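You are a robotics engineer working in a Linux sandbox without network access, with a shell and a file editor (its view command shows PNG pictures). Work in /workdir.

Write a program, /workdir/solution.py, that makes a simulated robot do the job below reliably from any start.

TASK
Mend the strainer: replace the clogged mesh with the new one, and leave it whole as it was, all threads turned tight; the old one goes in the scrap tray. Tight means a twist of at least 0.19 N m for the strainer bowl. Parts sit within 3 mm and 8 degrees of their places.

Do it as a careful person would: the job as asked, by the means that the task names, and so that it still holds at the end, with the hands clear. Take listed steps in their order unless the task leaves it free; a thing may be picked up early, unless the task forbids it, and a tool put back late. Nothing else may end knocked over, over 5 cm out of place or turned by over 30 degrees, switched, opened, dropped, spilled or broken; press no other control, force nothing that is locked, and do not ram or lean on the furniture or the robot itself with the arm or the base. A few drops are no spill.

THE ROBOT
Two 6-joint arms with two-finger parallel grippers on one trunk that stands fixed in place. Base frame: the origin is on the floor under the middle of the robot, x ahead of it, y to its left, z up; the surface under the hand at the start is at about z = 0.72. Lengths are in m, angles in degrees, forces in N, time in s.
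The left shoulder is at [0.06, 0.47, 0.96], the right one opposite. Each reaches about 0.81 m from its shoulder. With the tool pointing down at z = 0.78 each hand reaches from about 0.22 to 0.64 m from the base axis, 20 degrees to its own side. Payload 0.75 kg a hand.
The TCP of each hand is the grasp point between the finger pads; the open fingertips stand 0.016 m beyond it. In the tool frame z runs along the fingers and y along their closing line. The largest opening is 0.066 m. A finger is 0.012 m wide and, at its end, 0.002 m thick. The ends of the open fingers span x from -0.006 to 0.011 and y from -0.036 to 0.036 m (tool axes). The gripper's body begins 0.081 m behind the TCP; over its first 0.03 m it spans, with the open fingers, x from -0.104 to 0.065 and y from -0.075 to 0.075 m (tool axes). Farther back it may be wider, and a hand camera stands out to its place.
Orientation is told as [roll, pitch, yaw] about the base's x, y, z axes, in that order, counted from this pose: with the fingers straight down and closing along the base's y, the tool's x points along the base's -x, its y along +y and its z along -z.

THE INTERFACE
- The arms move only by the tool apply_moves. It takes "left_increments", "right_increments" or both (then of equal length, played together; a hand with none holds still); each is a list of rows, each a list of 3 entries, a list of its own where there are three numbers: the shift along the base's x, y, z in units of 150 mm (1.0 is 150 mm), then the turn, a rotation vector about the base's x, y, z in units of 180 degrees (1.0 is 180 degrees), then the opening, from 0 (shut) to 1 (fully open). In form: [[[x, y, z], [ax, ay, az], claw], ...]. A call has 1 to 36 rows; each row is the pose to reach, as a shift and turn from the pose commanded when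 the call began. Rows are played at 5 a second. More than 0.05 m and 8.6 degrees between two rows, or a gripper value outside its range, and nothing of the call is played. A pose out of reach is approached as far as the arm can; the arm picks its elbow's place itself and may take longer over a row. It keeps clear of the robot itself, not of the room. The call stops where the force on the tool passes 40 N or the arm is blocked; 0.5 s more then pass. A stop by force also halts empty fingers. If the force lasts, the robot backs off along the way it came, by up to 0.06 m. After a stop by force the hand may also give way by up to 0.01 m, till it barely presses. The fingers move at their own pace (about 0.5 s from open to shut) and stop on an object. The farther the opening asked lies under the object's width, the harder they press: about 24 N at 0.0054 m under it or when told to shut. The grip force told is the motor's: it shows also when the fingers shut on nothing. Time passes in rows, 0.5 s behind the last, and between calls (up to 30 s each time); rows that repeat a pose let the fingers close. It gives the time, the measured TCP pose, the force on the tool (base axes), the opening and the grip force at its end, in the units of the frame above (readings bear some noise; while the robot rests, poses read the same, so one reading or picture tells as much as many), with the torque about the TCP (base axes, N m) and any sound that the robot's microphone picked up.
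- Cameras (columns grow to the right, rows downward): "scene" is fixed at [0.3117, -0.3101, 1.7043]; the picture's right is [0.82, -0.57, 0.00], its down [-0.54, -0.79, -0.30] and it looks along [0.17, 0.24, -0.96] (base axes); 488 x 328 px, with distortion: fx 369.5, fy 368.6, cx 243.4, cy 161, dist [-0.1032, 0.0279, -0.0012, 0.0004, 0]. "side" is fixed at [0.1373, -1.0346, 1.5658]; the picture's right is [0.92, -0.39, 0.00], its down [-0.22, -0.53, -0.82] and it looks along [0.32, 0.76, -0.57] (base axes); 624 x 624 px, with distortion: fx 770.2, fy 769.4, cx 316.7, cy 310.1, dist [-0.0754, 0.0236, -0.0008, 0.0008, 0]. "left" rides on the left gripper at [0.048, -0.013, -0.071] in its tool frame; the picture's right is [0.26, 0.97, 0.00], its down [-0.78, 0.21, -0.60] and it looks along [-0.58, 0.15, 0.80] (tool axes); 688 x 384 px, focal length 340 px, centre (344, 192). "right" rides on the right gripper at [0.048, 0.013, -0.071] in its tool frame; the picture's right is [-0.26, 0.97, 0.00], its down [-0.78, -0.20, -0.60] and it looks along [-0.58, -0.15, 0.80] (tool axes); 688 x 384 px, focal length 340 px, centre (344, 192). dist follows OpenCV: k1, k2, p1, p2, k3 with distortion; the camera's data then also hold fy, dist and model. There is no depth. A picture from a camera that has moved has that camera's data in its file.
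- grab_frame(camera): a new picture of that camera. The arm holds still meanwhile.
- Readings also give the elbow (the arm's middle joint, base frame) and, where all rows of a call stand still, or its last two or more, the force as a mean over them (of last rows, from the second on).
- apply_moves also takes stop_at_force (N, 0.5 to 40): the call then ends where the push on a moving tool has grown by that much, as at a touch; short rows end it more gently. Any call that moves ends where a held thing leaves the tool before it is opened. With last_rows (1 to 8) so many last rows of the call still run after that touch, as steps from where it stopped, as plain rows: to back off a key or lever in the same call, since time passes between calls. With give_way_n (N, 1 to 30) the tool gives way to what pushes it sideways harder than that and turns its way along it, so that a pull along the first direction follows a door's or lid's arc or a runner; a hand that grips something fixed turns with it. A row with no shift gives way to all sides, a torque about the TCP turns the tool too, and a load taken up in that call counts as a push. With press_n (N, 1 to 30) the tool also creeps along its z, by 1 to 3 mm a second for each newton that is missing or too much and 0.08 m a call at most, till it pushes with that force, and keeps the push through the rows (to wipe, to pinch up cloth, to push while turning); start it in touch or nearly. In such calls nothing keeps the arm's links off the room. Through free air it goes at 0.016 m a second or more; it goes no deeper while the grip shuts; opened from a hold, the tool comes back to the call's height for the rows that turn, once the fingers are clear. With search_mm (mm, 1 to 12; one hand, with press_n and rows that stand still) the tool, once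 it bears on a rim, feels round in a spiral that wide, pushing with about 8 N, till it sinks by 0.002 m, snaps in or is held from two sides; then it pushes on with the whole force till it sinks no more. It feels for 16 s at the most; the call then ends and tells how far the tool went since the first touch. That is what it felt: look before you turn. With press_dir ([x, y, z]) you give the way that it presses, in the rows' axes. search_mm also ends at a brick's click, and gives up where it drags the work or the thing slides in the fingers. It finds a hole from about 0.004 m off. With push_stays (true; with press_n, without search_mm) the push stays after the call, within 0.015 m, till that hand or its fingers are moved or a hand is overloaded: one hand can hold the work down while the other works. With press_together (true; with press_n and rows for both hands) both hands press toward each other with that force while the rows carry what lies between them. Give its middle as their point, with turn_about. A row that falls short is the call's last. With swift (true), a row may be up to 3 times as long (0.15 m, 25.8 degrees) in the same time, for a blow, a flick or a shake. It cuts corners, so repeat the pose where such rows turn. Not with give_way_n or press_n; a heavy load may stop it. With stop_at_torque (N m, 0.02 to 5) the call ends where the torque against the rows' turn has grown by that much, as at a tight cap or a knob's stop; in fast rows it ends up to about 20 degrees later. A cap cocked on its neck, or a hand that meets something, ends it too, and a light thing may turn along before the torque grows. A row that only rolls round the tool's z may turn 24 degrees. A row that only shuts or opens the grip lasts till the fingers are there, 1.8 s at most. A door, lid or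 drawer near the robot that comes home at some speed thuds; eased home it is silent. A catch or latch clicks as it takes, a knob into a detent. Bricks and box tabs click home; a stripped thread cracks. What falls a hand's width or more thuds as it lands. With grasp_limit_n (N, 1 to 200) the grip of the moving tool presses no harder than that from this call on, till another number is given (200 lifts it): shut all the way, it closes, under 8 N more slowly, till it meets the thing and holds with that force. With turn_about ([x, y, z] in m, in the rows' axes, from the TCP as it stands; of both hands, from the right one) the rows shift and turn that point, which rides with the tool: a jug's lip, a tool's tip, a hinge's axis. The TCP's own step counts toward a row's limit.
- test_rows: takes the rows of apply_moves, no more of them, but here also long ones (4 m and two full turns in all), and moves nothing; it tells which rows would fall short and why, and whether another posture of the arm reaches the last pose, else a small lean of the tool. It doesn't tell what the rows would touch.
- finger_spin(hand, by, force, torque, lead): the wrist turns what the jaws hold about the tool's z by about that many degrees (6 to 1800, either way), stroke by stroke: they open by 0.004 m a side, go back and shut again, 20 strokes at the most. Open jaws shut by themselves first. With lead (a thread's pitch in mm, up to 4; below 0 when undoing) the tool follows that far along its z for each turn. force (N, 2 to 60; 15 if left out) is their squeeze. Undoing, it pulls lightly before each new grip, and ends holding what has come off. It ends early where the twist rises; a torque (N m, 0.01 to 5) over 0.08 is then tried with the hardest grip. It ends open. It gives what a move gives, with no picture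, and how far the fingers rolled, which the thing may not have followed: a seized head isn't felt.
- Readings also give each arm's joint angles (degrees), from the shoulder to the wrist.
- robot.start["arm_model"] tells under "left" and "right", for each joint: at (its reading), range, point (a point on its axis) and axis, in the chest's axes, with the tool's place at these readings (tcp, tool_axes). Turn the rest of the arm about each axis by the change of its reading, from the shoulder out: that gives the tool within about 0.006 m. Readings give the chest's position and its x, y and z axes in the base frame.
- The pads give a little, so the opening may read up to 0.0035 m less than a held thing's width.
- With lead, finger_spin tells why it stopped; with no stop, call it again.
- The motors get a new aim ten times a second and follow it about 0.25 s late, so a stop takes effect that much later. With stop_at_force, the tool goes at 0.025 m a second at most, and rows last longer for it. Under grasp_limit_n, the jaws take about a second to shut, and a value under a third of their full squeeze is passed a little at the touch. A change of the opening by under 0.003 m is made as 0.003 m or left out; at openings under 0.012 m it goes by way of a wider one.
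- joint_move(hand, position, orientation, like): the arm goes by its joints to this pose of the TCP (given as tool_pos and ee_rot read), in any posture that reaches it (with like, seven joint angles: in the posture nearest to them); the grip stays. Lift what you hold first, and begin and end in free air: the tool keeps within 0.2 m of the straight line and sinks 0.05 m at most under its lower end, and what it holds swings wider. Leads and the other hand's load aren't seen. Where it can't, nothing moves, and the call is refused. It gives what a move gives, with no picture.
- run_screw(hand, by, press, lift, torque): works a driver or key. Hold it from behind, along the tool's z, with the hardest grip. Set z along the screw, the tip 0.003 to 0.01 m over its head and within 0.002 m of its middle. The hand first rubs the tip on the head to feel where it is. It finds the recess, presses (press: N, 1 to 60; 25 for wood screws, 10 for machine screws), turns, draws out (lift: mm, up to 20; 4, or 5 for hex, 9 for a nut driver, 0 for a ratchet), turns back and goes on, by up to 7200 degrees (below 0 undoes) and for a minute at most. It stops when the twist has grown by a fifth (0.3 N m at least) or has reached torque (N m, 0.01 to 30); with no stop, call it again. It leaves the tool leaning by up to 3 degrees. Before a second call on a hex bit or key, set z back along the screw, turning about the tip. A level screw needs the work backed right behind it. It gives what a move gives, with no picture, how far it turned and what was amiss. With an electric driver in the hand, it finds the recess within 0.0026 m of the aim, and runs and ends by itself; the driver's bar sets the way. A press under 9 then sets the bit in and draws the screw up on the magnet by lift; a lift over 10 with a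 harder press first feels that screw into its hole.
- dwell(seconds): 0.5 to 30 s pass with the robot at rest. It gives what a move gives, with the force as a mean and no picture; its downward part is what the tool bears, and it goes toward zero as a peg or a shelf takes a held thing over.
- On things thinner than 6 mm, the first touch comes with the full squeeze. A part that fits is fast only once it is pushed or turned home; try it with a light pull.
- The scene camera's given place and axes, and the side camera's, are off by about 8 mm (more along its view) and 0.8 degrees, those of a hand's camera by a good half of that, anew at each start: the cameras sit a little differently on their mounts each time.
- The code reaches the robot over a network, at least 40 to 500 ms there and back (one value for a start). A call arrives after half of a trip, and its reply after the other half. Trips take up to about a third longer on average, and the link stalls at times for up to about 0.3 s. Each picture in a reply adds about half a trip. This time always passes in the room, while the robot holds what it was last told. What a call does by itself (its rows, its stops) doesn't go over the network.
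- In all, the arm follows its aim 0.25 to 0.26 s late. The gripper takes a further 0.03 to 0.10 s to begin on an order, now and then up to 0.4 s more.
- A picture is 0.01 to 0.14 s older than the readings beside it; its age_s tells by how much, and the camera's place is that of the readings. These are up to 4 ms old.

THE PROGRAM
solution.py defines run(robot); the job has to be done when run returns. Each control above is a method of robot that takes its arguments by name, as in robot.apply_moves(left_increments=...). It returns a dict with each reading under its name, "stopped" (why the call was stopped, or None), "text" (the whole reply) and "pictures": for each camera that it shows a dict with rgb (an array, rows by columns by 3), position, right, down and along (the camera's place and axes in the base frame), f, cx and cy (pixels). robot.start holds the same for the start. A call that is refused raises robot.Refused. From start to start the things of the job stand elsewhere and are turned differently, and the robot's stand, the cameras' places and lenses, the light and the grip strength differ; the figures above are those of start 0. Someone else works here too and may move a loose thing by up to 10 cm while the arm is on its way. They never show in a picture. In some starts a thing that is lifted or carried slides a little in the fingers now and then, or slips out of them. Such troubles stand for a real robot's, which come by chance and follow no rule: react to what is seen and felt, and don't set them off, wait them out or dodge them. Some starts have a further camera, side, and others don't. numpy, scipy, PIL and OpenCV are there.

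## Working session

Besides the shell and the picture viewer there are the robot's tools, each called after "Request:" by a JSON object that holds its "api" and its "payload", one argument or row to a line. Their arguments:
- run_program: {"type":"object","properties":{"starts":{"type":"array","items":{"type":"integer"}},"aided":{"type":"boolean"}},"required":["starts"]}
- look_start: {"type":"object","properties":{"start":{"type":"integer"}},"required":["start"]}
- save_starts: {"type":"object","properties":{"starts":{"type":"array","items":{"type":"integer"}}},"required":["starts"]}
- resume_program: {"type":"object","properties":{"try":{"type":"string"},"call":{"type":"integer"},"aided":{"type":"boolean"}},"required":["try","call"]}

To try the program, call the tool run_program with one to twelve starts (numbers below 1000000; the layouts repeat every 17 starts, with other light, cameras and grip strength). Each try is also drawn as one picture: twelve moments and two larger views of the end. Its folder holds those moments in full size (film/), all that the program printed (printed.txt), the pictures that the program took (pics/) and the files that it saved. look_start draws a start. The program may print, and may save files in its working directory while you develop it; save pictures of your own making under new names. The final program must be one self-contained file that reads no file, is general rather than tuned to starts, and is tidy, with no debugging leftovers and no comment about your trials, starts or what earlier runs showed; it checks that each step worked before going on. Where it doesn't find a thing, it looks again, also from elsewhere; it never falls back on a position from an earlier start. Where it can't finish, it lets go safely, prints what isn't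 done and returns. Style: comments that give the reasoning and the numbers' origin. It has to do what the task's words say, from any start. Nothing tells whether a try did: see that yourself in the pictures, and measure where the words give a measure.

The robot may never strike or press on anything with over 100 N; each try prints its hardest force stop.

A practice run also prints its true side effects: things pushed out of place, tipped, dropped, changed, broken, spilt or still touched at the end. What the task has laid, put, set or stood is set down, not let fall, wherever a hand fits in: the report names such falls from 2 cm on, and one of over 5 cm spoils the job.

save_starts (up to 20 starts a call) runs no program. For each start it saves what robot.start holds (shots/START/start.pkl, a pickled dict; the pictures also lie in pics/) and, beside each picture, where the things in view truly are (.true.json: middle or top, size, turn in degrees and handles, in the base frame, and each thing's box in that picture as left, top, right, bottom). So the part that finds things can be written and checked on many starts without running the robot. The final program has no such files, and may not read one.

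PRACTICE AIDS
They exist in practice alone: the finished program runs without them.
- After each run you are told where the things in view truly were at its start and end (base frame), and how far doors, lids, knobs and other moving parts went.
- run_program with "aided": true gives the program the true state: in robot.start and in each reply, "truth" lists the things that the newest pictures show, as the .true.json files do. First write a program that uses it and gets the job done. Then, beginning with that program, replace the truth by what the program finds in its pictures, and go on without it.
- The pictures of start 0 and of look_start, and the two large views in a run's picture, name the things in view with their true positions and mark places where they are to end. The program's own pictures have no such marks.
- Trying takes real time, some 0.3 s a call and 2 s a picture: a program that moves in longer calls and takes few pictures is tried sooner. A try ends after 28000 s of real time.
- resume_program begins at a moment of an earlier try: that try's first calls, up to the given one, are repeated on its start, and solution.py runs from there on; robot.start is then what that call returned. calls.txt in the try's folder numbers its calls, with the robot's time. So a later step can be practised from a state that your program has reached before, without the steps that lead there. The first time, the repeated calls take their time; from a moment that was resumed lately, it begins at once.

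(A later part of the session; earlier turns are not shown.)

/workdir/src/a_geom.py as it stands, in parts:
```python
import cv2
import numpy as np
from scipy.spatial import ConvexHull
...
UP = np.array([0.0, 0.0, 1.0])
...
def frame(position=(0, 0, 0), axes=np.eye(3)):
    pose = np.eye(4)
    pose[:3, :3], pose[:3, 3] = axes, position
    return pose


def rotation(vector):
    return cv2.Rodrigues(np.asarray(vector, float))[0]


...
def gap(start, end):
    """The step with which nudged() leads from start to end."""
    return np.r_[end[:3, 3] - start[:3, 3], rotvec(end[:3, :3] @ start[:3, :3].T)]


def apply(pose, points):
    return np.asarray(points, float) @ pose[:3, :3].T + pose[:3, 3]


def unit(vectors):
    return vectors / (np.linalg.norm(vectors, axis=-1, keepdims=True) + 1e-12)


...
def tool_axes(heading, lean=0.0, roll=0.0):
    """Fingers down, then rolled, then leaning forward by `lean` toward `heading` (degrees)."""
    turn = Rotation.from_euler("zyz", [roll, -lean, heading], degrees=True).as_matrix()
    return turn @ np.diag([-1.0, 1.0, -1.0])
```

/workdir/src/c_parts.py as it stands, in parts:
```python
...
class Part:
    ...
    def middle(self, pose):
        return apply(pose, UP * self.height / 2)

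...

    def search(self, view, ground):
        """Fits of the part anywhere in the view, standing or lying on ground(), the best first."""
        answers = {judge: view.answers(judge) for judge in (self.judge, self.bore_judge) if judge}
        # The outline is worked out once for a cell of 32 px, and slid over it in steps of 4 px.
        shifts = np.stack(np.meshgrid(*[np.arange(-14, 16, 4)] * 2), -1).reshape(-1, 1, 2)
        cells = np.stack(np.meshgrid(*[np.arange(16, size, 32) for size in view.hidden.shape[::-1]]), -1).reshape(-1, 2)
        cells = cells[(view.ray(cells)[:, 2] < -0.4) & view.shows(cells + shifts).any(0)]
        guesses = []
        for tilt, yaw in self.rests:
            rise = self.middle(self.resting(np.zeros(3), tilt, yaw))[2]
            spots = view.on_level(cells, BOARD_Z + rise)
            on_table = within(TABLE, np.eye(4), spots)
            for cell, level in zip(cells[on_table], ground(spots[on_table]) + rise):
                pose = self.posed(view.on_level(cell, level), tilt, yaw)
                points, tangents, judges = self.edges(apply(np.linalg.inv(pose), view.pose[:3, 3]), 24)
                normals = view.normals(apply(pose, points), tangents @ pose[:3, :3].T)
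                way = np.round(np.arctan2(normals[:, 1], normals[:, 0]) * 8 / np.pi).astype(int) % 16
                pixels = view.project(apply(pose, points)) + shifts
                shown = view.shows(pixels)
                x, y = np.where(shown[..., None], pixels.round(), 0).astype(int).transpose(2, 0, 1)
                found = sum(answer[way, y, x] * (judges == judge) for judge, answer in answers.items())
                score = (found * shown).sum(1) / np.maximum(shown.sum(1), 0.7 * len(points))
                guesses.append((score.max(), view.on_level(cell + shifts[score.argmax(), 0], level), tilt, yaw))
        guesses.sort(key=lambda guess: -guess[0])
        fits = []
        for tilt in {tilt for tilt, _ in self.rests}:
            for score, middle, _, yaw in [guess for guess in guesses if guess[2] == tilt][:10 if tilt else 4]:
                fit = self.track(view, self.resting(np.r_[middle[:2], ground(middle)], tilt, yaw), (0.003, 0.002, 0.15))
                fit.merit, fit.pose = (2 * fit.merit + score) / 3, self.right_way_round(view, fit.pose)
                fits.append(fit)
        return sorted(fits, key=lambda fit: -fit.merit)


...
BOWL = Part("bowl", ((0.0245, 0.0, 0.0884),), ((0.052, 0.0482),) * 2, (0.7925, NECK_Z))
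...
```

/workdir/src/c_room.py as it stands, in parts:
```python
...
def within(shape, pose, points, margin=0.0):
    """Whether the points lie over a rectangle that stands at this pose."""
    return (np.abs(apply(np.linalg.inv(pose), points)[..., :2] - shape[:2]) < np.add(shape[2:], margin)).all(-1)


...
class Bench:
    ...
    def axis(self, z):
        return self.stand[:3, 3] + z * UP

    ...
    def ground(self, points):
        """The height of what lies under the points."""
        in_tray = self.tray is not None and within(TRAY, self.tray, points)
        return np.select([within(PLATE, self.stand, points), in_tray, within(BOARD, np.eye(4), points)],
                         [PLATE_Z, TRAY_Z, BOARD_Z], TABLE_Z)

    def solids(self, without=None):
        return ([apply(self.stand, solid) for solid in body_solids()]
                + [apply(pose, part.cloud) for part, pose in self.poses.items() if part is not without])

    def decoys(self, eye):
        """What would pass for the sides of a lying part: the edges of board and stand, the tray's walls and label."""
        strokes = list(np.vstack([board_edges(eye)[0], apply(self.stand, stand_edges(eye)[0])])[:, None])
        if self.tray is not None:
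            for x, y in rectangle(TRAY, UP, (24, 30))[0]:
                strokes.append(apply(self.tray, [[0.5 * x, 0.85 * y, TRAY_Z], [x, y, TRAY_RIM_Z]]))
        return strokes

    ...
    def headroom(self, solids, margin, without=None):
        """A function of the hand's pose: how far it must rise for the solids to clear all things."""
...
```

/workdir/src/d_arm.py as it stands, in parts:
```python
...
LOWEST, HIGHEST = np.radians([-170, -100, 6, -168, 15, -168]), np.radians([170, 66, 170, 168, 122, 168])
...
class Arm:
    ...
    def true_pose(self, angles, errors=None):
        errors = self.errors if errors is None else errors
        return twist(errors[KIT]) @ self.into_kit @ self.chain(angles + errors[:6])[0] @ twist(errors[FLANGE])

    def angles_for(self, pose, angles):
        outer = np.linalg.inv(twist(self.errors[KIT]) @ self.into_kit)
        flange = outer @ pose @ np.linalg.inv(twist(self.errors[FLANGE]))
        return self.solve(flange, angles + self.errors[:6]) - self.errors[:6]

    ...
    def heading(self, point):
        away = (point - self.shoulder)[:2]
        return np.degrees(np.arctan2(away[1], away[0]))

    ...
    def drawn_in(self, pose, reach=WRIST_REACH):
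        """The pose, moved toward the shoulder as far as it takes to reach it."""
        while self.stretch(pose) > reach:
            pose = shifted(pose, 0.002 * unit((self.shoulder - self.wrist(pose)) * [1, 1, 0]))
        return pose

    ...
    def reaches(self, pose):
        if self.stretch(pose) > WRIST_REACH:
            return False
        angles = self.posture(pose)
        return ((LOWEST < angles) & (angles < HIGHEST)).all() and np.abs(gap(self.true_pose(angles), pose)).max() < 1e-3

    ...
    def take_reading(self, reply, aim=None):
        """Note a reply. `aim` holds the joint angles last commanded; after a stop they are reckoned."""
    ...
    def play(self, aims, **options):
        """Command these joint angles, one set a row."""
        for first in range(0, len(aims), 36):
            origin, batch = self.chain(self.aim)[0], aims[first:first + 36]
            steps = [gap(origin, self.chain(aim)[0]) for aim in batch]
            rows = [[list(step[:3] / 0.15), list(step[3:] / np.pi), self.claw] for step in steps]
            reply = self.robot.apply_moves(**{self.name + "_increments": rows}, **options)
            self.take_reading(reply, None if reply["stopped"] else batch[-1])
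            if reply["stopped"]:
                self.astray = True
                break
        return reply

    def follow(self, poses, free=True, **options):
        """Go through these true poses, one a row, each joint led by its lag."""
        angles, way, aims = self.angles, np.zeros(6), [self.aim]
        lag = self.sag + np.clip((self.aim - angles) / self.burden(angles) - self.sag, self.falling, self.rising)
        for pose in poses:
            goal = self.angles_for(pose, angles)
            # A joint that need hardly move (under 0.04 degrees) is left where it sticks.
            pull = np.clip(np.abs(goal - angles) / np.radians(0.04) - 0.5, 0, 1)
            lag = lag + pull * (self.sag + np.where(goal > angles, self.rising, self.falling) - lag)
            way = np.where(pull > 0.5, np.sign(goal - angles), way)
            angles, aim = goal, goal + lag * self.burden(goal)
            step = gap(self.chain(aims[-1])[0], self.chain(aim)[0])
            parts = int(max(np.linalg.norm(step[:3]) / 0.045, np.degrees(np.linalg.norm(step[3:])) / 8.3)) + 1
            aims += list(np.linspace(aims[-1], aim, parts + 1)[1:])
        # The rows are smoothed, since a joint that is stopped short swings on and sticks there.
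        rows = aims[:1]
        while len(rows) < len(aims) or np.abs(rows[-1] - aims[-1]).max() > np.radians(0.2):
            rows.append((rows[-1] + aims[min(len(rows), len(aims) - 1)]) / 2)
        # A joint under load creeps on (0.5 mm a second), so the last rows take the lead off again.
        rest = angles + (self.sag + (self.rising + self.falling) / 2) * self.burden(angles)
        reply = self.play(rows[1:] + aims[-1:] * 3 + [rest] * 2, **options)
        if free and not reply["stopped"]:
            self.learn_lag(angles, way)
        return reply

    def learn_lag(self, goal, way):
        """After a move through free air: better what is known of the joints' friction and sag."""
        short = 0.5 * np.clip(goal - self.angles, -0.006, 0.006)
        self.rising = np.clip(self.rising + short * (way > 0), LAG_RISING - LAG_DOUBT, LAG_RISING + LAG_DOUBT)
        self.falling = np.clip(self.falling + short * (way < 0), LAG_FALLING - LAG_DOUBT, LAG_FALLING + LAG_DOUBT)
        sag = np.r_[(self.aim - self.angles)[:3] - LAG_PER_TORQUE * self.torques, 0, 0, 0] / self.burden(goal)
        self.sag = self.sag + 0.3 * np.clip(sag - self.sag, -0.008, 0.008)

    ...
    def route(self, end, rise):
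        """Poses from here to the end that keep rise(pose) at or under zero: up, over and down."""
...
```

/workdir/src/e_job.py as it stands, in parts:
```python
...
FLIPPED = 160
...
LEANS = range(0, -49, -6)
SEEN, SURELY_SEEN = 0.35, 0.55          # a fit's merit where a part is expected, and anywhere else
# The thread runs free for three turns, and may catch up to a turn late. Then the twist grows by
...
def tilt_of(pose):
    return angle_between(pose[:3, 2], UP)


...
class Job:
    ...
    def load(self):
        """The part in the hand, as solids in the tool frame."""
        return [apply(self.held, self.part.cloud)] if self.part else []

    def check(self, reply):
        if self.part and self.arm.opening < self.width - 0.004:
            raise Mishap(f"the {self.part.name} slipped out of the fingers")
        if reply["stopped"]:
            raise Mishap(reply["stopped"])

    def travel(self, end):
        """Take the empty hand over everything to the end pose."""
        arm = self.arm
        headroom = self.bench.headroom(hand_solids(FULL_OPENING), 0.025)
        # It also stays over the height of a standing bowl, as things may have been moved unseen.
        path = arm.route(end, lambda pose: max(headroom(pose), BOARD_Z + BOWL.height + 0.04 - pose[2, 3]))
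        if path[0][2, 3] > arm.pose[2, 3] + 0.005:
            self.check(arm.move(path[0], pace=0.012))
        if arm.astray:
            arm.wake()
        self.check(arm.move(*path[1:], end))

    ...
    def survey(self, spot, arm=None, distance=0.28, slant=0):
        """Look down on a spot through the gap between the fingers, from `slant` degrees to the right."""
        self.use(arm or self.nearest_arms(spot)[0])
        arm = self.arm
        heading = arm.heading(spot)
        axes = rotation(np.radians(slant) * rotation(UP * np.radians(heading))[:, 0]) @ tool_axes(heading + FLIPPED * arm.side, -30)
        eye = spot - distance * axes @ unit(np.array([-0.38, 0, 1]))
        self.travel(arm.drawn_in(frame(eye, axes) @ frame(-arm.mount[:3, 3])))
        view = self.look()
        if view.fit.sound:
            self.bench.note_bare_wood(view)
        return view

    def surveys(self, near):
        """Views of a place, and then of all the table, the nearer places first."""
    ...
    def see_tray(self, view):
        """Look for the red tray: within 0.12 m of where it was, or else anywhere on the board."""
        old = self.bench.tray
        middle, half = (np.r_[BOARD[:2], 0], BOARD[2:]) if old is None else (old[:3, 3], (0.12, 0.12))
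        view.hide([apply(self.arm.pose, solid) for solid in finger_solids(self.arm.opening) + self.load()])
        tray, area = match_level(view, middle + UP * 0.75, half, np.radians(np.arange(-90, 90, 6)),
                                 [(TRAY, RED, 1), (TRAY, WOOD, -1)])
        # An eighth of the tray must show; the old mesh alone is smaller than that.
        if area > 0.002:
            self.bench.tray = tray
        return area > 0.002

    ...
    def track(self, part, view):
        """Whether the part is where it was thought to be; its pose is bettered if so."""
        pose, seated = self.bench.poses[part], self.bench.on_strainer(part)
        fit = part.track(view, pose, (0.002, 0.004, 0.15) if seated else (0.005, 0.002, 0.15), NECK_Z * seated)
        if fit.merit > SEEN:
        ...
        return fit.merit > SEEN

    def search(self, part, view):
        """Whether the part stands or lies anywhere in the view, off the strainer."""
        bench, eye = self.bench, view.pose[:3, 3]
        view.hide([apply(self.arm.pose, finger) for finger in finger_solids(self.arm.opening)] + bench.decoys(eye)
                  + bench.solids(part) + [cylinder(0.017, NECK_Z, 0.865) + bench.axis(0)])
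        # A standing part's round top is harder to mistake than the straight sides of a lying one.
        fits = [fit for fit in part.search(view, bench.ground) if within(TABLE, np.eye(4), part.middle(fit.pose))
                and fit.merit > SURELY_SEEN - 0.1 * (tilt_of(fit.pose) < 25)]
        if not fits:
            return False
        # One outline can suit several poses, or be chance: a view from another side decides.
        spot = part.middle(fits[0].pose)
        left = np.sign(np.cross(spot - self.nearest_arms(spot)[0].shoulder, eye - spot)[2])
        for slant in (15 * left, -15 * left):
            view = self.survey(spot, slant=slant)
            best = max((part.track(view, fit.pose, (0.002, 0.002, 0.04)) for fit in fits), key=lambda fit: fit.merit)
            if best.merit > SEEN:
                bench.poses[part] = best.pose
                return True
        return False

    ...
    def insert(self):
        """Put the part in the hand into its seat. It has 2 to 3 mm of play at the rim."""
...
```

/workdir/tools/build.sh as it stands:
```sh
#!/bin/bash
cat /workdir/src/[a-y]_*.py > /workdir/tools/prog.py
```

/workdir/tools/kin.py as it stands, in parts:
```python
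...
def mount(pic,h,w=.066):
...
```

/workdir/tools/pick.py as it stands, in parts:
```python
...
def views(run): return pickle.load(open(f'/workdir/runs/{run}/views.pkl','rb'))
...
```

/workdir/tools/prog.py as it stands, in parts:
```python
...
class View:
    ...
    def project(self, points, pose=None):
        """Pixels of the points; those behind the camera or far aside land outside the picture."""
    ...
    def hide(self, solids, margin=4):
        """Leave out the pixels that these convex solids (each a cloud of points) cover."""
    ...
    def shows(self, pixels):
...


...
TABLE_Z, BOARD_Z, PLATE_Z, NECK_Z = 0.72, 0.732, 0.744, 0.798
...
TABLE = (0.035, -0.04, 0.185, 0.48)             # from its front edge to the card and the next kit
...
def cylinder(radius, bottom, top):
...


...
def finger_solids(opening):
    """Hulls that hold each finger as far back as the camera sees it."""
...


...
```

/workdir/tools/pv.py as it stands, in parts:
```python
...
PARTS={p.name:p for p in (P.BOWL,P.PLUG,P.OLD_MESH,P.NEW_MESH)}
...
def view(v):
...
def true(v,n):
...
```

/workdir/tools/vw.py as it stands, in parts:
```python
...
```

```bash
cd /workdir; cp -r src old/src_ctx6; python3 - <<'E'
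import glob,re,numpy as np
R=[]
for f in sorted(glob.glob('runs/02[5-9]*/printed.txt')+glob.glob('runs/03*/printed.txt')):
    for l in open(f):
        m=re.search(r'go c(\d+) t\d+ (\w+) \[(.*?)\] miss \[(.*?)\] F \[(.*?)\] w ([\d.]+)',l)
        if m:
            mi=np.array(m[4].split(),float); R.append((np.linalg.norm(mi),f.split('/')[1],m[1],m[2],m[3],m[4],m[5],m[6]))
R.sort(reverse=True); print(len(R))
for r in [r for r in R if float(r[-1])>.06][:25]: print(r)
print()
for r in [r for r in R if float(r[-1])<.06 and float(r[5].split()[2])<7][:15]: print(r)
E
cat /tmp/s4.py; grep -n "" runs/035_start239/printed.txt | grep -v "twist\|STROKES" | cut -c1-170 | tail -n +150 | grep -v "^[0-9]*:$" | tail -50
```

```text
7493
(np.float64(369.937981288756), '035_start239', '195', 'move', '-108.8 525.5 991.5', '61.9 -364.1 -21.3', '6.1 -7.1 0.6', '0.0661')
(np.float64(82.62723521938757), '035_start238', '229', 'move', '-57.3 -106.7 760.0', '15.0 31.5 74.9', '-0.5 1.6 3.6', '0.0653')
(np.float64(57.88514489918808), '035_start238', '227', 'move', '-56.9 -106.4 784.1', '11.4 25.3 50.8', '-4.1 5.6 33.4', '0.0643')
(np.float64(12.725564820470643), '035_start241', '418', 'move', '68.0 -143.9 920.2', '8.8 -2.3 8.9', '5.2 1.2 1.5', '0.0656')
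(np.float64(12.487193439680512), '035_start241', '541', 'move', '17.9 -266.0 920.2', '8.4 -1.6 9.1', '1.2 0.5 0.2', '0.0659')
(np.float64(12.397177098033247), '035_start238', '231', 'move', '-42.6 -75.6 875.1', '3.4 3.8 11.3', '1.5 1.5 -1.6', '0.0658')
(np.float64(12.118168178400563), '027_start146', '207', 'travel', '-34.9 169.3 924.3', '3.8 -0.4 11.5', '3.9 -0.8 1.9', '0.066')
(np.float64(12.08221833936136), '035_start241', '455', 'move', '1.7 2.3 908.8', '-10.6 -4.1 -4.1', '-3.3 -2.9 -3.4', '0.0656')
(np.float64(12.010828447696687), '027_start145', '138', 'travel', '2.1 7.3 927.3', '1.2 1.1 11.9', '-0.7 -2.2 0.5', '0.0656')
(np.float64(11.559411749738825), '035_start248', '26', 'move', '1.7 -4.1 902.9', '1.1 0.4 11.5', '1.7 -1.3 2.7', '0.066')
(np.float64(11.361778029868388), '030_start213', '348', 'settle', '-3.2 2.2 849.5', '2.8 2.6 10.7', '-11.4 -11.8 -2.0', '0.066')
(np.float64(11.307519621915322), '027_start145', '178', 'travel', '100.2 -133.5 914.1', '0.4 0.1 11.3', '-11.2 -7.0 -1.7', '0.0659')
(np.float64(11.247221879201993), '035_start241', '384', 'move', '80.0 -143.4 920.2', '8.0 -2.5 7.5', '2.9 0.2 0.4', '0.0659')
(np.float64(11.168258592994702), '035_start241', '457', 'move', '1.6 2.1 852.5', '-8.8 -5.2 -4.5', '-2.0 -1.9 -1.6', '0.0656')
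(np.float64(11.165572085656875), '027_start136', '272', 'let_go', '-2.9 9.2 872.1', '-1.1 0.5 -11.1', '1.9 -2.8 -2.9', '0.0658')
(np.float64(10.98134782255803), '028_start153', '352', 'turn_bowl', '-0.5 1.0 849.0', '2.1 1.3 10.7', '-5.1 -3.8 -0.2', '0.0657')
(np.float64(10.358571330062848), '027_start138', '171', 'let_go', '-2.1 5.1 873.2', '-1.7 2.1 -10.0', '-1.9 0.9 -1.8', '0.0658')
(np.float64(9.71905345185425), '028_start163', '270', 'turn_bowl', '-1.3 2.4 852.5', '2.6 -1.1 9.3', '-2.8 3.7 0.2', '0.066')
(np.float64(9.646761114488116), '030_start213', '77', 'settle', '0.8 1.1 850.2', '2.4 0.9 9.3', '-7.1 -7.9 -1.3', '0.0655')
(np.float64(9.491575211733824), '027_start145', '179', 'travel', '28.6 -271.4 914.7', '0.2 -1.3 9.4', '0.7 -0.1 1.5', '0.0659')
(np.float64(9.332202312423364), '027_start143', '148', 'travel', '18.8 224.2 823.0', '-2.8 -2.3 -8.6', '-3.2 -5.0 -0.5', '0.0657')
(np.float64(9.276313923105448), '027_start138', '125', 'travel', '19.9 -267.1 924.6', '1.9 1.2 9.0', '2.8 1.3 1.2', '0.0661')
(np.float64(9.156964562561111), '027_start138', '311', 'travel', '-149.0 -420.9 989.8', '2.0 -0.8 8.9', '-1.2 0.1 -0.1', '0.0655')
(np.float64(9.10659101969557), '027_start137', '215', 'travel', '-32.2 -165.3 919.2', '1.2 0.7 9.0', '-1.2 -1.2 -0.7', '0.0657')
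(np.float64(9.089004345911603), '035_start241', '543', 'move', '19.1 -261.6 920.2', '5.4 -0.4 7.3', '0.0 -0.9 0.0', '0.0659')

(np.float64(12.734991166074675), '030_start209', '219', 'settle', '-2.0 -2.2 894.5', '8.0 -7.3 6.7', '6.5 0.5 3.1', '0.0483')
(np.float64(12.113628688382354), '030_start209', '220', 'settle', '-2.0 -2.2 894.5', '7.9 -7.2 5.7', '3.3 -2.8 2.4', '0.0483')
(np.float64(11.793642355099632), '030_start209', '221', 'settle', '-2.0 -2.2 894.5', '7.4 -7.2 5.7', '-2.5 -7.4 -0.5', '0.0483')
(np.float64(11.585335558368605), '030_start209', '222', 'settle', '-2.0 -2.2 894.5', '7.4 -6.5 6.1', '0.3 -5.4 0.5', '0.0483')
(np.float64(10.018482919085105), '027_start138', '158', 'take', '85.6 171.8 783.7', '-2.5 2.4 -9.4', '-1.4 1.0 -2.0', '0.028')
(np.float64(9.396807968666806), '026_start3', '241', 'insert', '-1.8 5.9 840.9', '-0.1 2.7 -9.0', '1.6 -3.4 -2.3', '0.0277')
(np.float64(9.188035698668134), '035_start241', '449', 'move', '-0.5 -2.3 855.3', '-6.4 -1.1 6.5', '4.1 3.4 8.5', '0.0478')
(np.float64(9.047651629014016), '035_start238', '180', 'move', '-3.5 -4.2 854.3', '-1.6 -1.9 -8.7', '9.7 8.2 -1.3', '0.0278')
(np.float64(8.998333178983762), '027_start138', '159', 'take', '85.6 171.8 799.7', '-2.6 1.4 -8.5', '2.2 -1.7 -3.3', '0.028')
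(np.float64(8.352843827104634), '035_start241', '395', 'move', '131.7 -116.1 808.2', '6.8 -0.7 4.8', '-1.2 -1.0 0.0', '0.0489')
(np.float64(8.063498000247783), '035_start241', '378', 'move', '113.6 -114.0 788.3', '7.0 -0.9 3.9', '0.0 -0.5 4.7', '0.0497')
(np.float64(7.976841480184999), '035_start241', '441', 'move', '-2.1 0.5 871.0', '-6.5 -1.7 4.3', '0.1 0.5 -0.5', '0.0481')
(np.float64(7.683749084919419), '033_start228', '213', 'bring', '23.4 231.2 804.7', '3.2 -2.8 6.4', '-6.5 6.3 0.1', '0.0272')
(np.float64(7.648529270389178), '035_start241', '326', 'move', '-1.9 -2.6 945.2', '-7.6 0.5 -0.7', '0.4 0.3 0.2', '0.0481')
(np.float64(7.647875521999557), '035_start241', '375', 'move', '113.6 -114.0 811.5', '3.5 0.0 -6.8', '-0.3 0.1 -1.4', '0.0502')
import sys; sys.path.insert(0,'/workdir/tools')
from pv import *
from multiprocessing import Pool
def mask(w,v,b,part):
    w.hide([P.apply(v['tool'],f) for f in P.finger_solids(v['opening'])]+b.decoys(w.pose[:3,3])+b.solids(part)+[P.cylinder(.017,P.NECK_Z,.865)+b.axis(0)])
def one(run):
    V=[v for v in load(run) if v['tag']=='survey'][:9]; out=[]; V=[v for v in V if v['poses'].get('bowl') is not None and abs(v['poses']['bowl'][1,3])<.01]
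    W=[view(v) for v in V]
    for i,v in enumerate(V):
        b=bench(v); b.tray=V[-1]['tray'] if V[-1]['tray'] is not None else P.frame([.07,-.25,0]); c=true(V[-1],'new mesh')[0]
        if c is None: continue
        for part in (P.NEW_MESH,)+((P.BOWL,P.OLD_MESH,P.PLUG)[i%3],):
            b.poses[P.NEW_MESH]=P.frame(np.r_[c[:2],P.BOARD_Z]); w=view(v); mask(w,v,b,part)
            F=[f for f in part.search(w,b.ground) if P.within(P.TABLE,np.eye(4),part.middle(f.pose))]
            for st in (True,False):
                for f in [f for f in F if (f.pose[2,2]>.9)==st][:1]:
                    tp=part is P.NEW_MESH and np.linalg.norm(part.middle(f.pose)-c)<.03
                    second=[part.track(u,f.pose,(.002,.002,.04)).merit for k,u in enumerate(W) if k!=i and u.shows(u.project(P.apply(f.pose,part.cloud))).mean()>.9] if f.merit>.35 else []
                    out.append((v['id'],part.name,st,tp,f.merit,second,part.middle(f.pose)))
    return out
if __name__=='__main__':
    runs=[d.split('/')[-1] for p in ('028','034') for d in sorted(glob.glob('/workdir/runs/%s*'%p))]
    R=sum(Pool(2).map(one,runs),[]); pickle.dump(R,open('/tmp/s4.pkl','wb'))
    for name in PARTS:
        for st in (True,False):
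            for tp in (True,False):
                r=sorted([x for x in R if x[1:4]==(name,st,tp)],key=lambda x:x[4]*(1 if tp and st else -1))
                if r: print(name,'stand' if st else 'lie','TP' if tp else 'FP',len(r),' '.join('%.2f(%s)'%(x[4],','.join('%.2f'%s for s in sorted(x[5])[::max(1,len(x[5])-1)])) for x in r[:9]))
151:    go c158 t476 move [-1.1 -1.8 854.8] miss [0.4 0.3 -0.1] F [5.3 6.8 0.3] w 0.0273 st 0.552 lag [-0.0 -1.7 -0.1] 
152:look#31 c159 take right 100/101 ok chg [-0.1 0.3 0.0] stand [-0.6 1.4] true [-0.0 0.0] -90.0
153:  feel clogged mesh slid 2.2 share 0.84 at [-0.4 0.3 845.4] tilt 1 err [-1.4 0.3 -1.6] truetilt 3
154:    go c161 t485 move [67.0 -249.2 799.9] miss [-1.3 0.0 1.4] F [-3.2 -2.6 -1.2] w 0.0273 st 0.447 lag [0.0 -1.2 -0.3] 
155:look#32 c162 bring right 23/23 ok chg [0.3 -1.3 0.5] stand [-0.6 1.3] true [-0.0 0.0] -90.0
156:  feel clogged mesh slid 3.1 share 0.89 at [68.4 -248.1 793.2] tilt 2 err [-0.6 -0.1 0.2] truetilt 3
157:  tray True [76.0 -252.0] true [70.0 -250.0]
158:    go c163 t488 move [66.0 -250.1 783.7] miss [-1.7 -0.8 -0.6] F [-0.6 0.3 -1.0] w 0.0273 st 0.452 lag [-0.1 -1.3 -0.3] 
159:    go c164 t490 move [66.0 -250.1 774.7] miss [0.9 0.0 3.7] F [-6.1 -3.1 0.9] w 0.0273 st 0.451 lag [-0.0 -0.9 -0.0] 
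160:    go c166 t495 move [68.5 -249.6 830.0] miss [0.2 -0.1 -2.2] F [-0.4 -0.4 -0.7] w 0.0661 st 0.457 lag [-0.0 -1.6 -0.1] 
161:look#33 c167 let_go right 44/44 ok chg [0.3 -0.1 -0.2] stand [-0.6 1.3] true [-0.0 0.0] -90.0
162:  track clogged mesh True 0.68 at [69.1 -248.1 769.6] tilt 0 err [0.1 -0.1 0.6] truetilt 0
163:    go c168 t498 move [68.9 -249.9 860.4] miss [1.0 0.1 -0.7] F [6.8 2.6 -0.1] w 0.0661 st 0.463 lag [-0.0 -1.6 0.0] 
164:    go c170 t507 move [-107.5 -470.6 989.0] miss [0.4 0.2 -0.0] F [1.4 0.3 -1.5] w 0.0661 st 0.340 lag [-0.3 -0.8 -0.3] 
165:    go c172 t516 move [-48.0 187.1 919.2] miss [-1.9 -1.3 -1.8] F [0.7 -1.4 -0.6] w 0.0661 st 0.367 lag [-0.1 -1.1 -0.3] 
166:look#34 c173 survey left 95/99 ok chg [-0.7 1.0 -1.2] stand [-0.5 0.1] true [-0.0 0.0] -90.0
167:  track new mesh True 0.72 at [-8.4 152.0 762.0] tilt 0 err [-0.4 0.0 -3.0] truetilt 0
168:PLAN new mesh left lean 18 roll 157 tilt 0 spot [-0.5 0.1 782.0]
169:    go c174 t521 move [-10.6 156.8 822.7] miss [-2.5 1.6 -3.0] F [-4.6 3.5 -0.9] w 0.0661 st 0.431 lag [0.0 -1.2 -0.7] 
170:look#35 c175 approach left 54/56 ok chg [-0.4 -0.1 0.1] stand [-0.6 0.0] true [-0.0 0.0] -90.0
171:  track new mesh True 0.88 at [-9.4 152.6 763.2] tilt 0 err [-1.4 0.6 -1.8] truetilt 0
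172:    go c176 t525 move [-11.7 157.4 771.0] miss [0.4 0.4 -0.3] F [1.4 -0.2 -2.6] w 0.0661 st 0.428 lag [0.0 -1.3 -0.3] 
173:    go c177 t527 move [-11.7 157.4 771.0] miss [-0.1 0.0 -0.4] F [2.0 -1.9 -0.3] w 0.0661 st 0.428 lag [0.0 -1.2 -0.3] 
174:  shut 0.0278
175:    go c179 t531 move [-11.9 157.1 784.7] miss [-1.2 1.4 -3.0] F [1.4 -1.7 -1.3] w 0.0278 st 0.428 lag [-0.0 -1.5 -0.5] 
176:    go c180 t534 move [-11.9 157.1 800.7] miss [1.2 -0.8 0.1] F [1.0 -0.8 -0.5] w 0.0278 st 0.429 lag [-0.0 -1.3 -0.2] 
177:look#36 c181 take left 43/45 ok chg [0.3 0.3 -0.2] stand [-0.6 0.0] true [-0.0 0.0] -90.0
178:  feel new mesh slid 1.3 share 0.81 at [-8.2 151.4 794.1] tilt 0 err [-1.2 0.4 -0.9] truetilt 0
179:    go c182 t536 move [-10.5 156.5 806.3] miss [1.5 -0.5 1.3] F [0.9 -0.4 -1.9] w 0.0278 st 0.430 lag [-0.0 -1.2 -0.2] 
180:INJECT drop new mesh bring [-6.7 150.8 768.2]
181:Trying again: the new mesh slipped out of the fingers.
182:    go c186 t544 move [-9.2 156.2 847.5] miss [-0.8 1.1 -1.9] F [0.4 -0.6 -0.7] w 0.0661 st 0.436 lag [-0.1 -1.3 -0.4] 
183:    go c187 t547 move [-10.0 157.3 860.4] miss [0.2 1.7 -2.8] F [0.9 -1.6 -1.5] w 0.0661 st 0.438 lag [0.0 -1.5 -0.2] 
184:    go c188 t551 move [-50.0 192.6 919.2] miss [1.0 -0.6 1.6] F [0.7 0.5 0.8] w 0.0661 st 0.365 lag [0.1 -1.1 -0.1] 
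185:look#37 c189 survey left 105/109 ok chg [-0.1 -0.5 1.5] stand [-0.5 -1.6] true [-0.0 0.0] -90.0
186:  search new mesh merit 0.67 at [34.5 114.5 744.3] tilt 96 err [3.5 -3.5 -2.7] truetilt 90
187:    go c190 t557 move [-40.2 116.0 924.5] miss [-0.3 2.9 -0.7] F [-0.6 1.6 -1.2] w 0.0661 st 0.427 lag [0.2 -1.2 -0.7] 
188:look#38 c191 survey left 161/177 ok chg [-0.5 -1.7 -0.8] stand [-0.6 -1.1] true [-0.0 0.0] -90.0
189:  FOUND new mesh at [31.1 117.2 743.9] tilt 91 err [0.1 -0.8 -3.1] truetilt 90
190:PLAN new mesh NONE
191:Giving up: no hand gets at the new mesh where it is. Not done: put the new mesh in; put the plug back; screw the bowl back on tight; see that the clogged mesh is stil
192:    go c193 t562 move [-40.9 116.9 963.4] miss [0.3 0.2 2.8] F [0.2 -0.1 -1.1] w 0.0661 st 0.440 lag [-0.0 -1.0 -0.3] 
193:    go c195 t566 move [-108.8 525.5 991.5] miss [61.9 -364.1 -21.3] F [6.1 -7.1 0.6] w 0.0661 st 0.341 lag [-57.5 -25.5 18.7] 
194:END cpu 11 calls 195 views 39
```

```bash
cd /workdir; python3 - <<'E'
import pickle,glob,numpy as np
np.set_printoptions(precision=3,suppress=True,linewidth=200)
L=pickle.load(open('runs/035_start239/log.pkl','rb'))
for i in range(187,195):
    k,kw,r=L[i]; print(i+1,k,{a:(len(b) if 'incr' in a else b) for a,b in kw.items()},r.get('left_tool_pos'),r.get('left_ee_rot'),r.get('left_joint angles'),r.get('stopped'),[l for l in r['text'].split('\n') if 'reach' in l])
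k,kw,r=L[193]; print(np.array([np.r_[a[0],a[1]] for a in kw['left_increments']]))
V=pickle.load(open('runs/035_start239/views.pkl','rb')); print(V[-1]['poses'])
E
python3 tools/vw.py 035_start239 1 2 37 38
```

```text
188 apply_moves {'left_increments': 17} [0.3675, 0.1649, 0.9242] [3.6, 31.5, 120.5] [38.2, 4.7, 0.0, 117.5, 27.7, 32.2, 137.4] None []
189 grab_frame {'camera': 'left'} None None None None []
190 apply_moves {'left_increments': 17} [0.3751, 0.0952, 0.9224] [-11.6, 24.7, 113.8] [52.2, 14.5, 0.0, 102.4, -9.3, 36.8, 174.7] None []
191 grab_frame {'camera': 'left'} None None None None []
192 apply_moves {'left_increments': 3} [0.3752, 0.0949, 0.9228] [-11.6, 24.8, 113.8] [52.2, 14.5, 0.0, 102.4, -9.3, 36.8, 174.7] None []
193 apply_moves {'left_increments': 13} [0.3747, 0.0945, 0.9654] [-11.6, 25.1, 113.6] [52.2, 11.1, 0.0, 98.4, -7.7, 43.7, 172.6] None []
194 apply_moves {'left_increments': 36} [0.37, 0.1308, 0.9696] [-10.3, 22.8, 118.7] [50.1, 6.8, 0.0, 102.8, -8.0, 46.4, 175.2] None ['left hand out of reach, approached as far as the arm can: row 5 (row 5: joint 6 at its end (1 is at the shoulder); short by 0.011 m and 2.0 degrees)']
195 apply_moves {'left_increments': 8} [0.3675, 0.1382, 0.9691] [-9.8, 22.6, 119.6] [49.6, 5.7, 0.0, 104.2, -7.6, 46.4, 175.1] None []
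[[-0.009  0.051  0.03   0.     0.     0.006]
 [-0.02   0.116  0.044  0.002  0.002  0.013]
 [-0.034  0.186  0.05   0.005  0.005  0.022]
 [-0.048  0.26   0.053  0.007  0.009  0.03 ]
 [-0.062  0.335  0.054  0.01   0.013  0.039]
 [-0.076  0.411  0.054  0.013  0.017  0.048]
 [-0.092  0.487  0.053  0.016  0.021  0.057]
 [-0.107  0.562  0.053  0.019  0.026  0.066]
 [-0.122  0.638  0.053  0.021  0.03   0.074]
 [-0.136  0.714  0.053  0.023  0.034  0.083]
 [-0.151  0.79   0.053  0.026  0.039  0.092]
 [-0.165  0.866  0.053  0.028  0.044  0.1  ]
 [-0.18   0.942  0.054  0.029  0.048  0.109]
 [-0.194  1.017  0.055  0.031  0.053  0.117]
 [-0.208  1.092  0.056  0.033  0.058  0.125]
 [-0.222  1.168  0.057  0.034  0.063  0.133]
 [-0.236  1.243  0.058  0.036  0.068  0.141]
 [-0.25   1.318  0.06   0.037  0.073  0.149]
 [-0.263  1.393  0.062  0.037  0.078  0.157]
 [-0.277  1.468  0.064  0.038  0.083  0.165]
 [-0.29   1.542  0.066  0.039  0.088  0.173]
 [-0.303  1.617  0.069  0.039  0.093  0.181]
 [-0.316  1.692  0.072  0.039  0.098  0.189]
 [-0.328  1.766  0.075  0.039  0.103  0.196]
 [-0.341  1.841  0.078  0.038  0.108  0.204]
 [-0.353  1.915  0.081  0.038  0.113  0.212]
 [-0.365  1.989  0.084  0.037  0.118  0.219]
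 [-0.376  2.064  0.088  0.036  0.124  0.227]
 [-0.388  2.138  0.092  0.035  0.129  0.234]
 [-0.399  2.213  0.096  0.034  0.134  0.242]
 [-0.395  2.286  0.117  0.031  0.136  0.249]
 [-0.398  2.361  0.13   0.029  0.14   0.256]
 [-0.403  2.437  0.121  0.028  0.147  0.263]
 [-0.41   2.514  0.119  0.027  0.154  0.27 ]
 [-0.419  2.591  0.12   0.025  0.159  0.277]
 [-0.425  2.629  0.121  0.024  0.162  0.281]]
{'bowl': array([[-0.484,  0.875, -0.   ,  0.002],
       [-0.875, -0.484,  0.   , -0.13 ],
       [ 0.   ,  0.   ,  1.   ,  0.732],
       [ 0.   ,  0.   ,  0.   ,  1.   ]]), 'plug': array([[-0.972, -0.235, -0.   ,  0.068],
       [ 0.235, -0.972,  0.   , -0.129],
       [-0.   ,  0.   ,  1.   ,  0.733],
       [ 0.   ,  0.   ,  0.   ,  1.   ]]), 'clogged mesh': array([[-0.715,  0.699,  0.002,  0.069],
       [-0.699, -0.715,  0.001, -0.248],
       [ 0.002, -0.001,  1.   ,  0.737],
       [ 0.   ,  0.   ,  0.   ,  1.   ]])}
```

View /workdir/view/m.png

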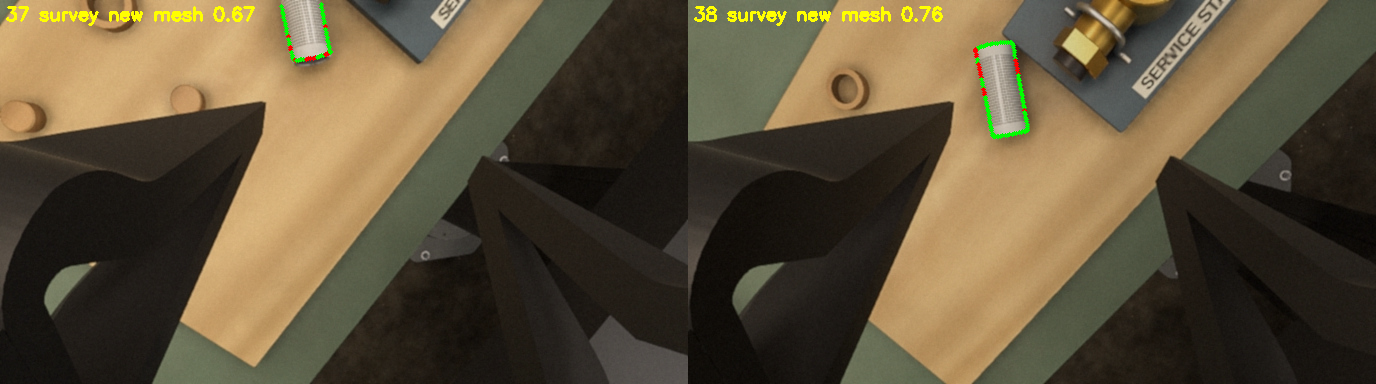

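```bash
cd /workdir; python3 - <<'E'
import re
def sub(path,a,b,cnt=1):
    s=open(path).read(); assert s.count(a)>=1,(path,a); assert cnt!=1 or s.count(a)==1,(path,a,s.count(a)); open(path,'w').write(s.replace(a,b))
A='src/d_arm.py'; J='src/e_job.py'
sub(A,'''            self.take_reading(reply, None if reply["stopped"] else batch[-1])
            if reply["stopped"]:
                self.astray = True
                break
''','''            # After a stop, or a row out of reach, the robot's commanded pose is not the one aimed at.
            cut_short = bool(reply["stopped"]) or "out of reach" in reply["text"]
            self.take_reading(reply, None if cut_short else batch[-1])
            self.astray |= cut_short
            if reply["stopped"]:
                break
''')
sub(A,'''            goal = self.angles_for(pose, angles)
            # A joint''','''            goal = np.clip(self.angles_for(pose, angles), LOWEST, HIGHEST)
            # A joint''')
sub(A,'''        if free and not reply["stopped"]:
            self.learn_lag(angles, way)
        return reply
''','''        # Friction alone leaves the hand up to 0.013 m from its goal.
        if free and np.linalg.norm(gap(self.true_pose(angles), self.pose)[:3]) > 0.02:
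            reply["stopped"] = reply["stopped"] or "the hand has met something"
        elif free and not self.astray:
            self.learn_lag(angles, way)
        return reply
''')
sub(J,'''SEEN, SURELY_SEEN =''','''CRUISE_Z = BOARD_Z + BOWL.height + 0.04  # at this height the hand clears a bowl that stands anywhere
SEEN, SURELY_SEEN =''')
sub(J,'''        # It also stays over the height of a standing bowl, as things may have been moved unseen.
        path = arm.route(end, lambda pose: max(headroom(pose), BOARD_Z + BOWL.height + 0.04 - pose[2, 3]))
''','''        # It also keeps to the cruising height, as things may have been moved unseen.
        path = arm.route(end, lambda pose: max(headroom(pose), CRUISE_Z - pose[2, 3]))
''')
sub(J,'''        heading = arm.heading(spot)
        axes = rotation(np.radians(slant) * rotation(UP * np.radians(heading))[:, 0]) @ tool_axes(heading + FLIPPED * arm.side, -30)
        eye = spot - distance * axes @ unit(np.array([-0.38, 0, 1]))
        self.travel(arm.drawn_in(frame(eye, axes) @ frame(-arm.mount[:3, 3])))
''','''        heading = arm.heading(spot)
        sideways = rotation(np.radians(slant) * rotation(UP * np.radians(heading))[:, 0])
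        for lean, roll in product((-30, -15, 0), (FLIPPED, 145, 130)):
            axes = sideways @ tool_axes(heading + roll * arm.side, lean)
            eye = spot - distance * axes @ unit(np.array([-0.38, 0, 1]))
            pose = arm.drawn_in(frame(eye, axes) @ frame(-arm.mount[:3, 3]))
            if arm.reaches(pose):
                break
        self.travel(pose)
''')
sub('src/a_geom.py','import cv2\n','from itertools import product\n\nimport cv2\n')
sub(J,'''    def search(self, part, view):
        """Whether the part stands or lies anywhere in the view, off the strainer."""
        bench, eye = self.bench, view.pose[:3, 3]
        view.hide([apply(self.arm.pose, finger) for finger in finger_solids(self.arm.opening)] + bench.decoys(eye)
                  + bench.solids(part) + [cylinder(0.017, NECK_Z, 0.865) + bench.axis(0)])
        # A standing part's round top is harder to mistake than the straight sides of a lying one.
        fits = [fit for fit in part.search(view, bench.ground) if within(TABLE, np.eye(4), part.middle(fit.pose))
                and fit.merit > SURELY_SEEN - 0.1 * (tilt_of(fit.pose) < 25)]
        if not fits:
''','''    def sightings(self, part, view, rests):
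        """Fits of the part in one of these rests anywhere in the view, off the strainer."""
        bench, hidden = self.bench, view.hidden
        view.hide(self.in_hand() + bench.decoys(view.pose[:3, 3]) + bench.solids(part)
                  + [cylinder(0.017, NECK_Z, 0.865) + bench.axis(0)])
        fits, view.hidden = part.search(view, bench.ground, rests), hidden
        # A standing part's round top is harder to mistake than the straight sides of a lying one.
        return [fit for fit in fits if within(TABLE, np.eye(4), part.middle(fit.pose))
                and fit.merit > SURELY_SEEN - 0.1 * (tilt_of(fit.pose) < 25)]

    def neighbours(self, spot):
        """The parts on the board that a move of 0.1 m could bring under a hand at this spot."""
        return [part for part, pose in self.bench.poses.items()
                if np.linalg.norm((pose[:3, 3] - spot)[:2]) < 0.2 and self.bench.ground(pose[:3, 3]) == BOARD_Z]

    def watch(self, parts, view):
        """Whether one of these parts is seen to stand in a new place, which is then noted."""
        moved = False
        for part in parts:
            if not self.track(part, view):
                for fit in self.sightings(part, view, part.rests[:1])[:1]:
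                    self.bench.poses[part], moved = fit.pose, True
        return moved

    def search(self, part, view):
        """Whether the part stands or lies anywhere in the view, off the strainer."""
        bench, eye = self.bench, view.pose[:3, 3]
        fits = self.sightings(part, view, part.rests)
        if not fits:
''')
sub(J,'''    def check(self, reply):''','''    def in_hand(self):
        """The fingers and what they hold, as solids in the kit frame."""
        return [apply(self.arm.pose, solid) for solid in finger_solids(self.arm.opening) + self.load()]

    def check(self, reply):''')
sub(J,'''        view.hide([apply(self.arm.pose, solid) for solid in finger_solids(self.arm.opening) + self.load()])
''','''        view.hide(self.in_hand())
''')
C='src/c_parts.py'
sub(C,'''    def search(self, view, ground):
        """Fits of the part anywhere in the view, standing or lying on ground(), the best first."""''','''    def search(self, view, ground, rests):
        """Fits of the part anywhere in the view, in one of these rests on ground(), the best first."""''')
sub(C,'for tilt, yaw in self.rests:','for tilt, yaw in rests:')
sub(C,'{tilt for tilt, _ in self.rests}','{tilt for tilt, _ in rests}')
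E
tools/build.sh
cat > /tmp/w1.py <<'E'
# false sightings of neighbours in close views; and true ones when the believed place is shifted
import sys; sys.path.insert(0,'/workdir/tools')
from pv import *
from multiprocessing import Pool
class A: pass
def jobfor(v):
    j=P.Job.__new__(P.Job); j.bench=bench(v); j.arm=A(); j.arm.pose=v['tool']; j.arm.opening=v['opening']; j.part=PARTS.get(v['part']); j.held=v['held']; return j
def one(run):
    out=[]
    for v in load(run):
        if v['tag'] not in('approach','bring','take','let_go'): continue
        j=jobfor(v)
        for part in j.neighbours(v['tool'][:3,3]):
            c,t=true(v,part.name)
            if c is None or np.linalg.norm((c-v['tool'][:3,3])[:2])<.03: continue
            w=view(v); j=jobfor(v); vis=w.shows(w.project(P.apply(j.bench.poses[part],part.cloud))).mean()
            tr=j.track(part,w); e=np.linalg.norm(part.middle(j.bench.poses[part])-c)
            P.SURELY_SEEN=.3; F=j.sightings(part,w,part.rests[:1])
            tp=[f.merit for f in F if np.linalg.norm(part.middle(f.pose)-c)<.02]; fp=[f.merit for f in F if np.linalg.norm(part.middle(f.pose)-c)>=.02]
            out.append((v['id'],v['tag'],part.name,np.linalg.norm((c-v['tool'][:3,3])[:2]),vis,tr,e,max(tp,default=0),max(fp,default=0)))
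    return out
if __name__=='__main__':
    runs=[d.split('/')[-1] for p in ('028','030','034') for d in sorted(glob.glob('/workdir/runs/%s*'%p))]
    R=sum(Pool(2).map(one,runs),[])
    for n in PARTS:
        r=[x for x in R if x[2]==n]
        if not r: continue
        print(n,len(r),'FP',np.round(sorted([x[8] for x in r])[-6:],2),'track err max',np.round(sorted(x[6]*1e3 for x in r)[-4:],1))
        for lo,hi in((0,.05),(.05,.2),(.2,.4),(.4,.6),(.6,.8),(.8,1.1)):
            q=[x for x in r if lo<=x[4]<hi]
            if q: print('  vis',lo,len(q),'tracked',sum(x[5] for x in q),'sighted>.45',sum(x[7]>.45 for x in q),'>.35',sum(x[7]>.35 for x in q))
E
time python3 /tmp/w1.py
```

```text
bowl 301 FP [0.34 0.35 0.36 0.4  0.41 0.44] track err max [9.1 9.1 9.4 9.4]
  vis 0 83 tracked 3 sighted>.45 0 >.35 0
  vis 0.05 28 tracked 11 sighted>.45 0 >.35 0
  vis 0.2 58 tracked 39 sighted>.45 6 >.35 8
  vis 0.4 51 tracked 37 sighted>.45 27 >.35 39
  vis 0.6 46 tracked 40 sighted>.45 33 >.35 42
  vis 0.8 35 tracked 33 sighted>.45 31 >.35 35
plug 129 FP [0.   0.2  0.21 0.22 0.22 0.37] track err max [ 5.   6.7  7.7 55.8]
  vis 0 66 tracked 1 sighted>.45 0 >.35 0
  vis 0.05 9 tracked 7 sighted>.45 1 >.35 1
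  vis 0.2 6 tracked 4 sighted>.45 1 >.35 2
  vis 0.4 11 tracked 7 sighted>.45 8 >.35 8
  vis 0.6 5 tracked 5 sighted>.45 5 >.35 5
  vis 0.8 32 tracked 30 sighted>.45 30 >.35 30
new mesh 48 FP [0.22 0.22 0.24 0.28 0.45 0.47] track err max [3.  3.7 7.5 7.8]
  vis 0 39 tracked 0 sighted>.45 0 >.35 0
  vis 0.2 1 tracked 0 sighted>.45 0 >.35 0
  vis 0.4 4 tracked 0 sighted>.45 0 >.35 0
  vis 0.6 4 tracked 3 sighted>.45 3 >.35 3
real	2m16.043s
user	4m8.846s
sys	0m7.372s
```

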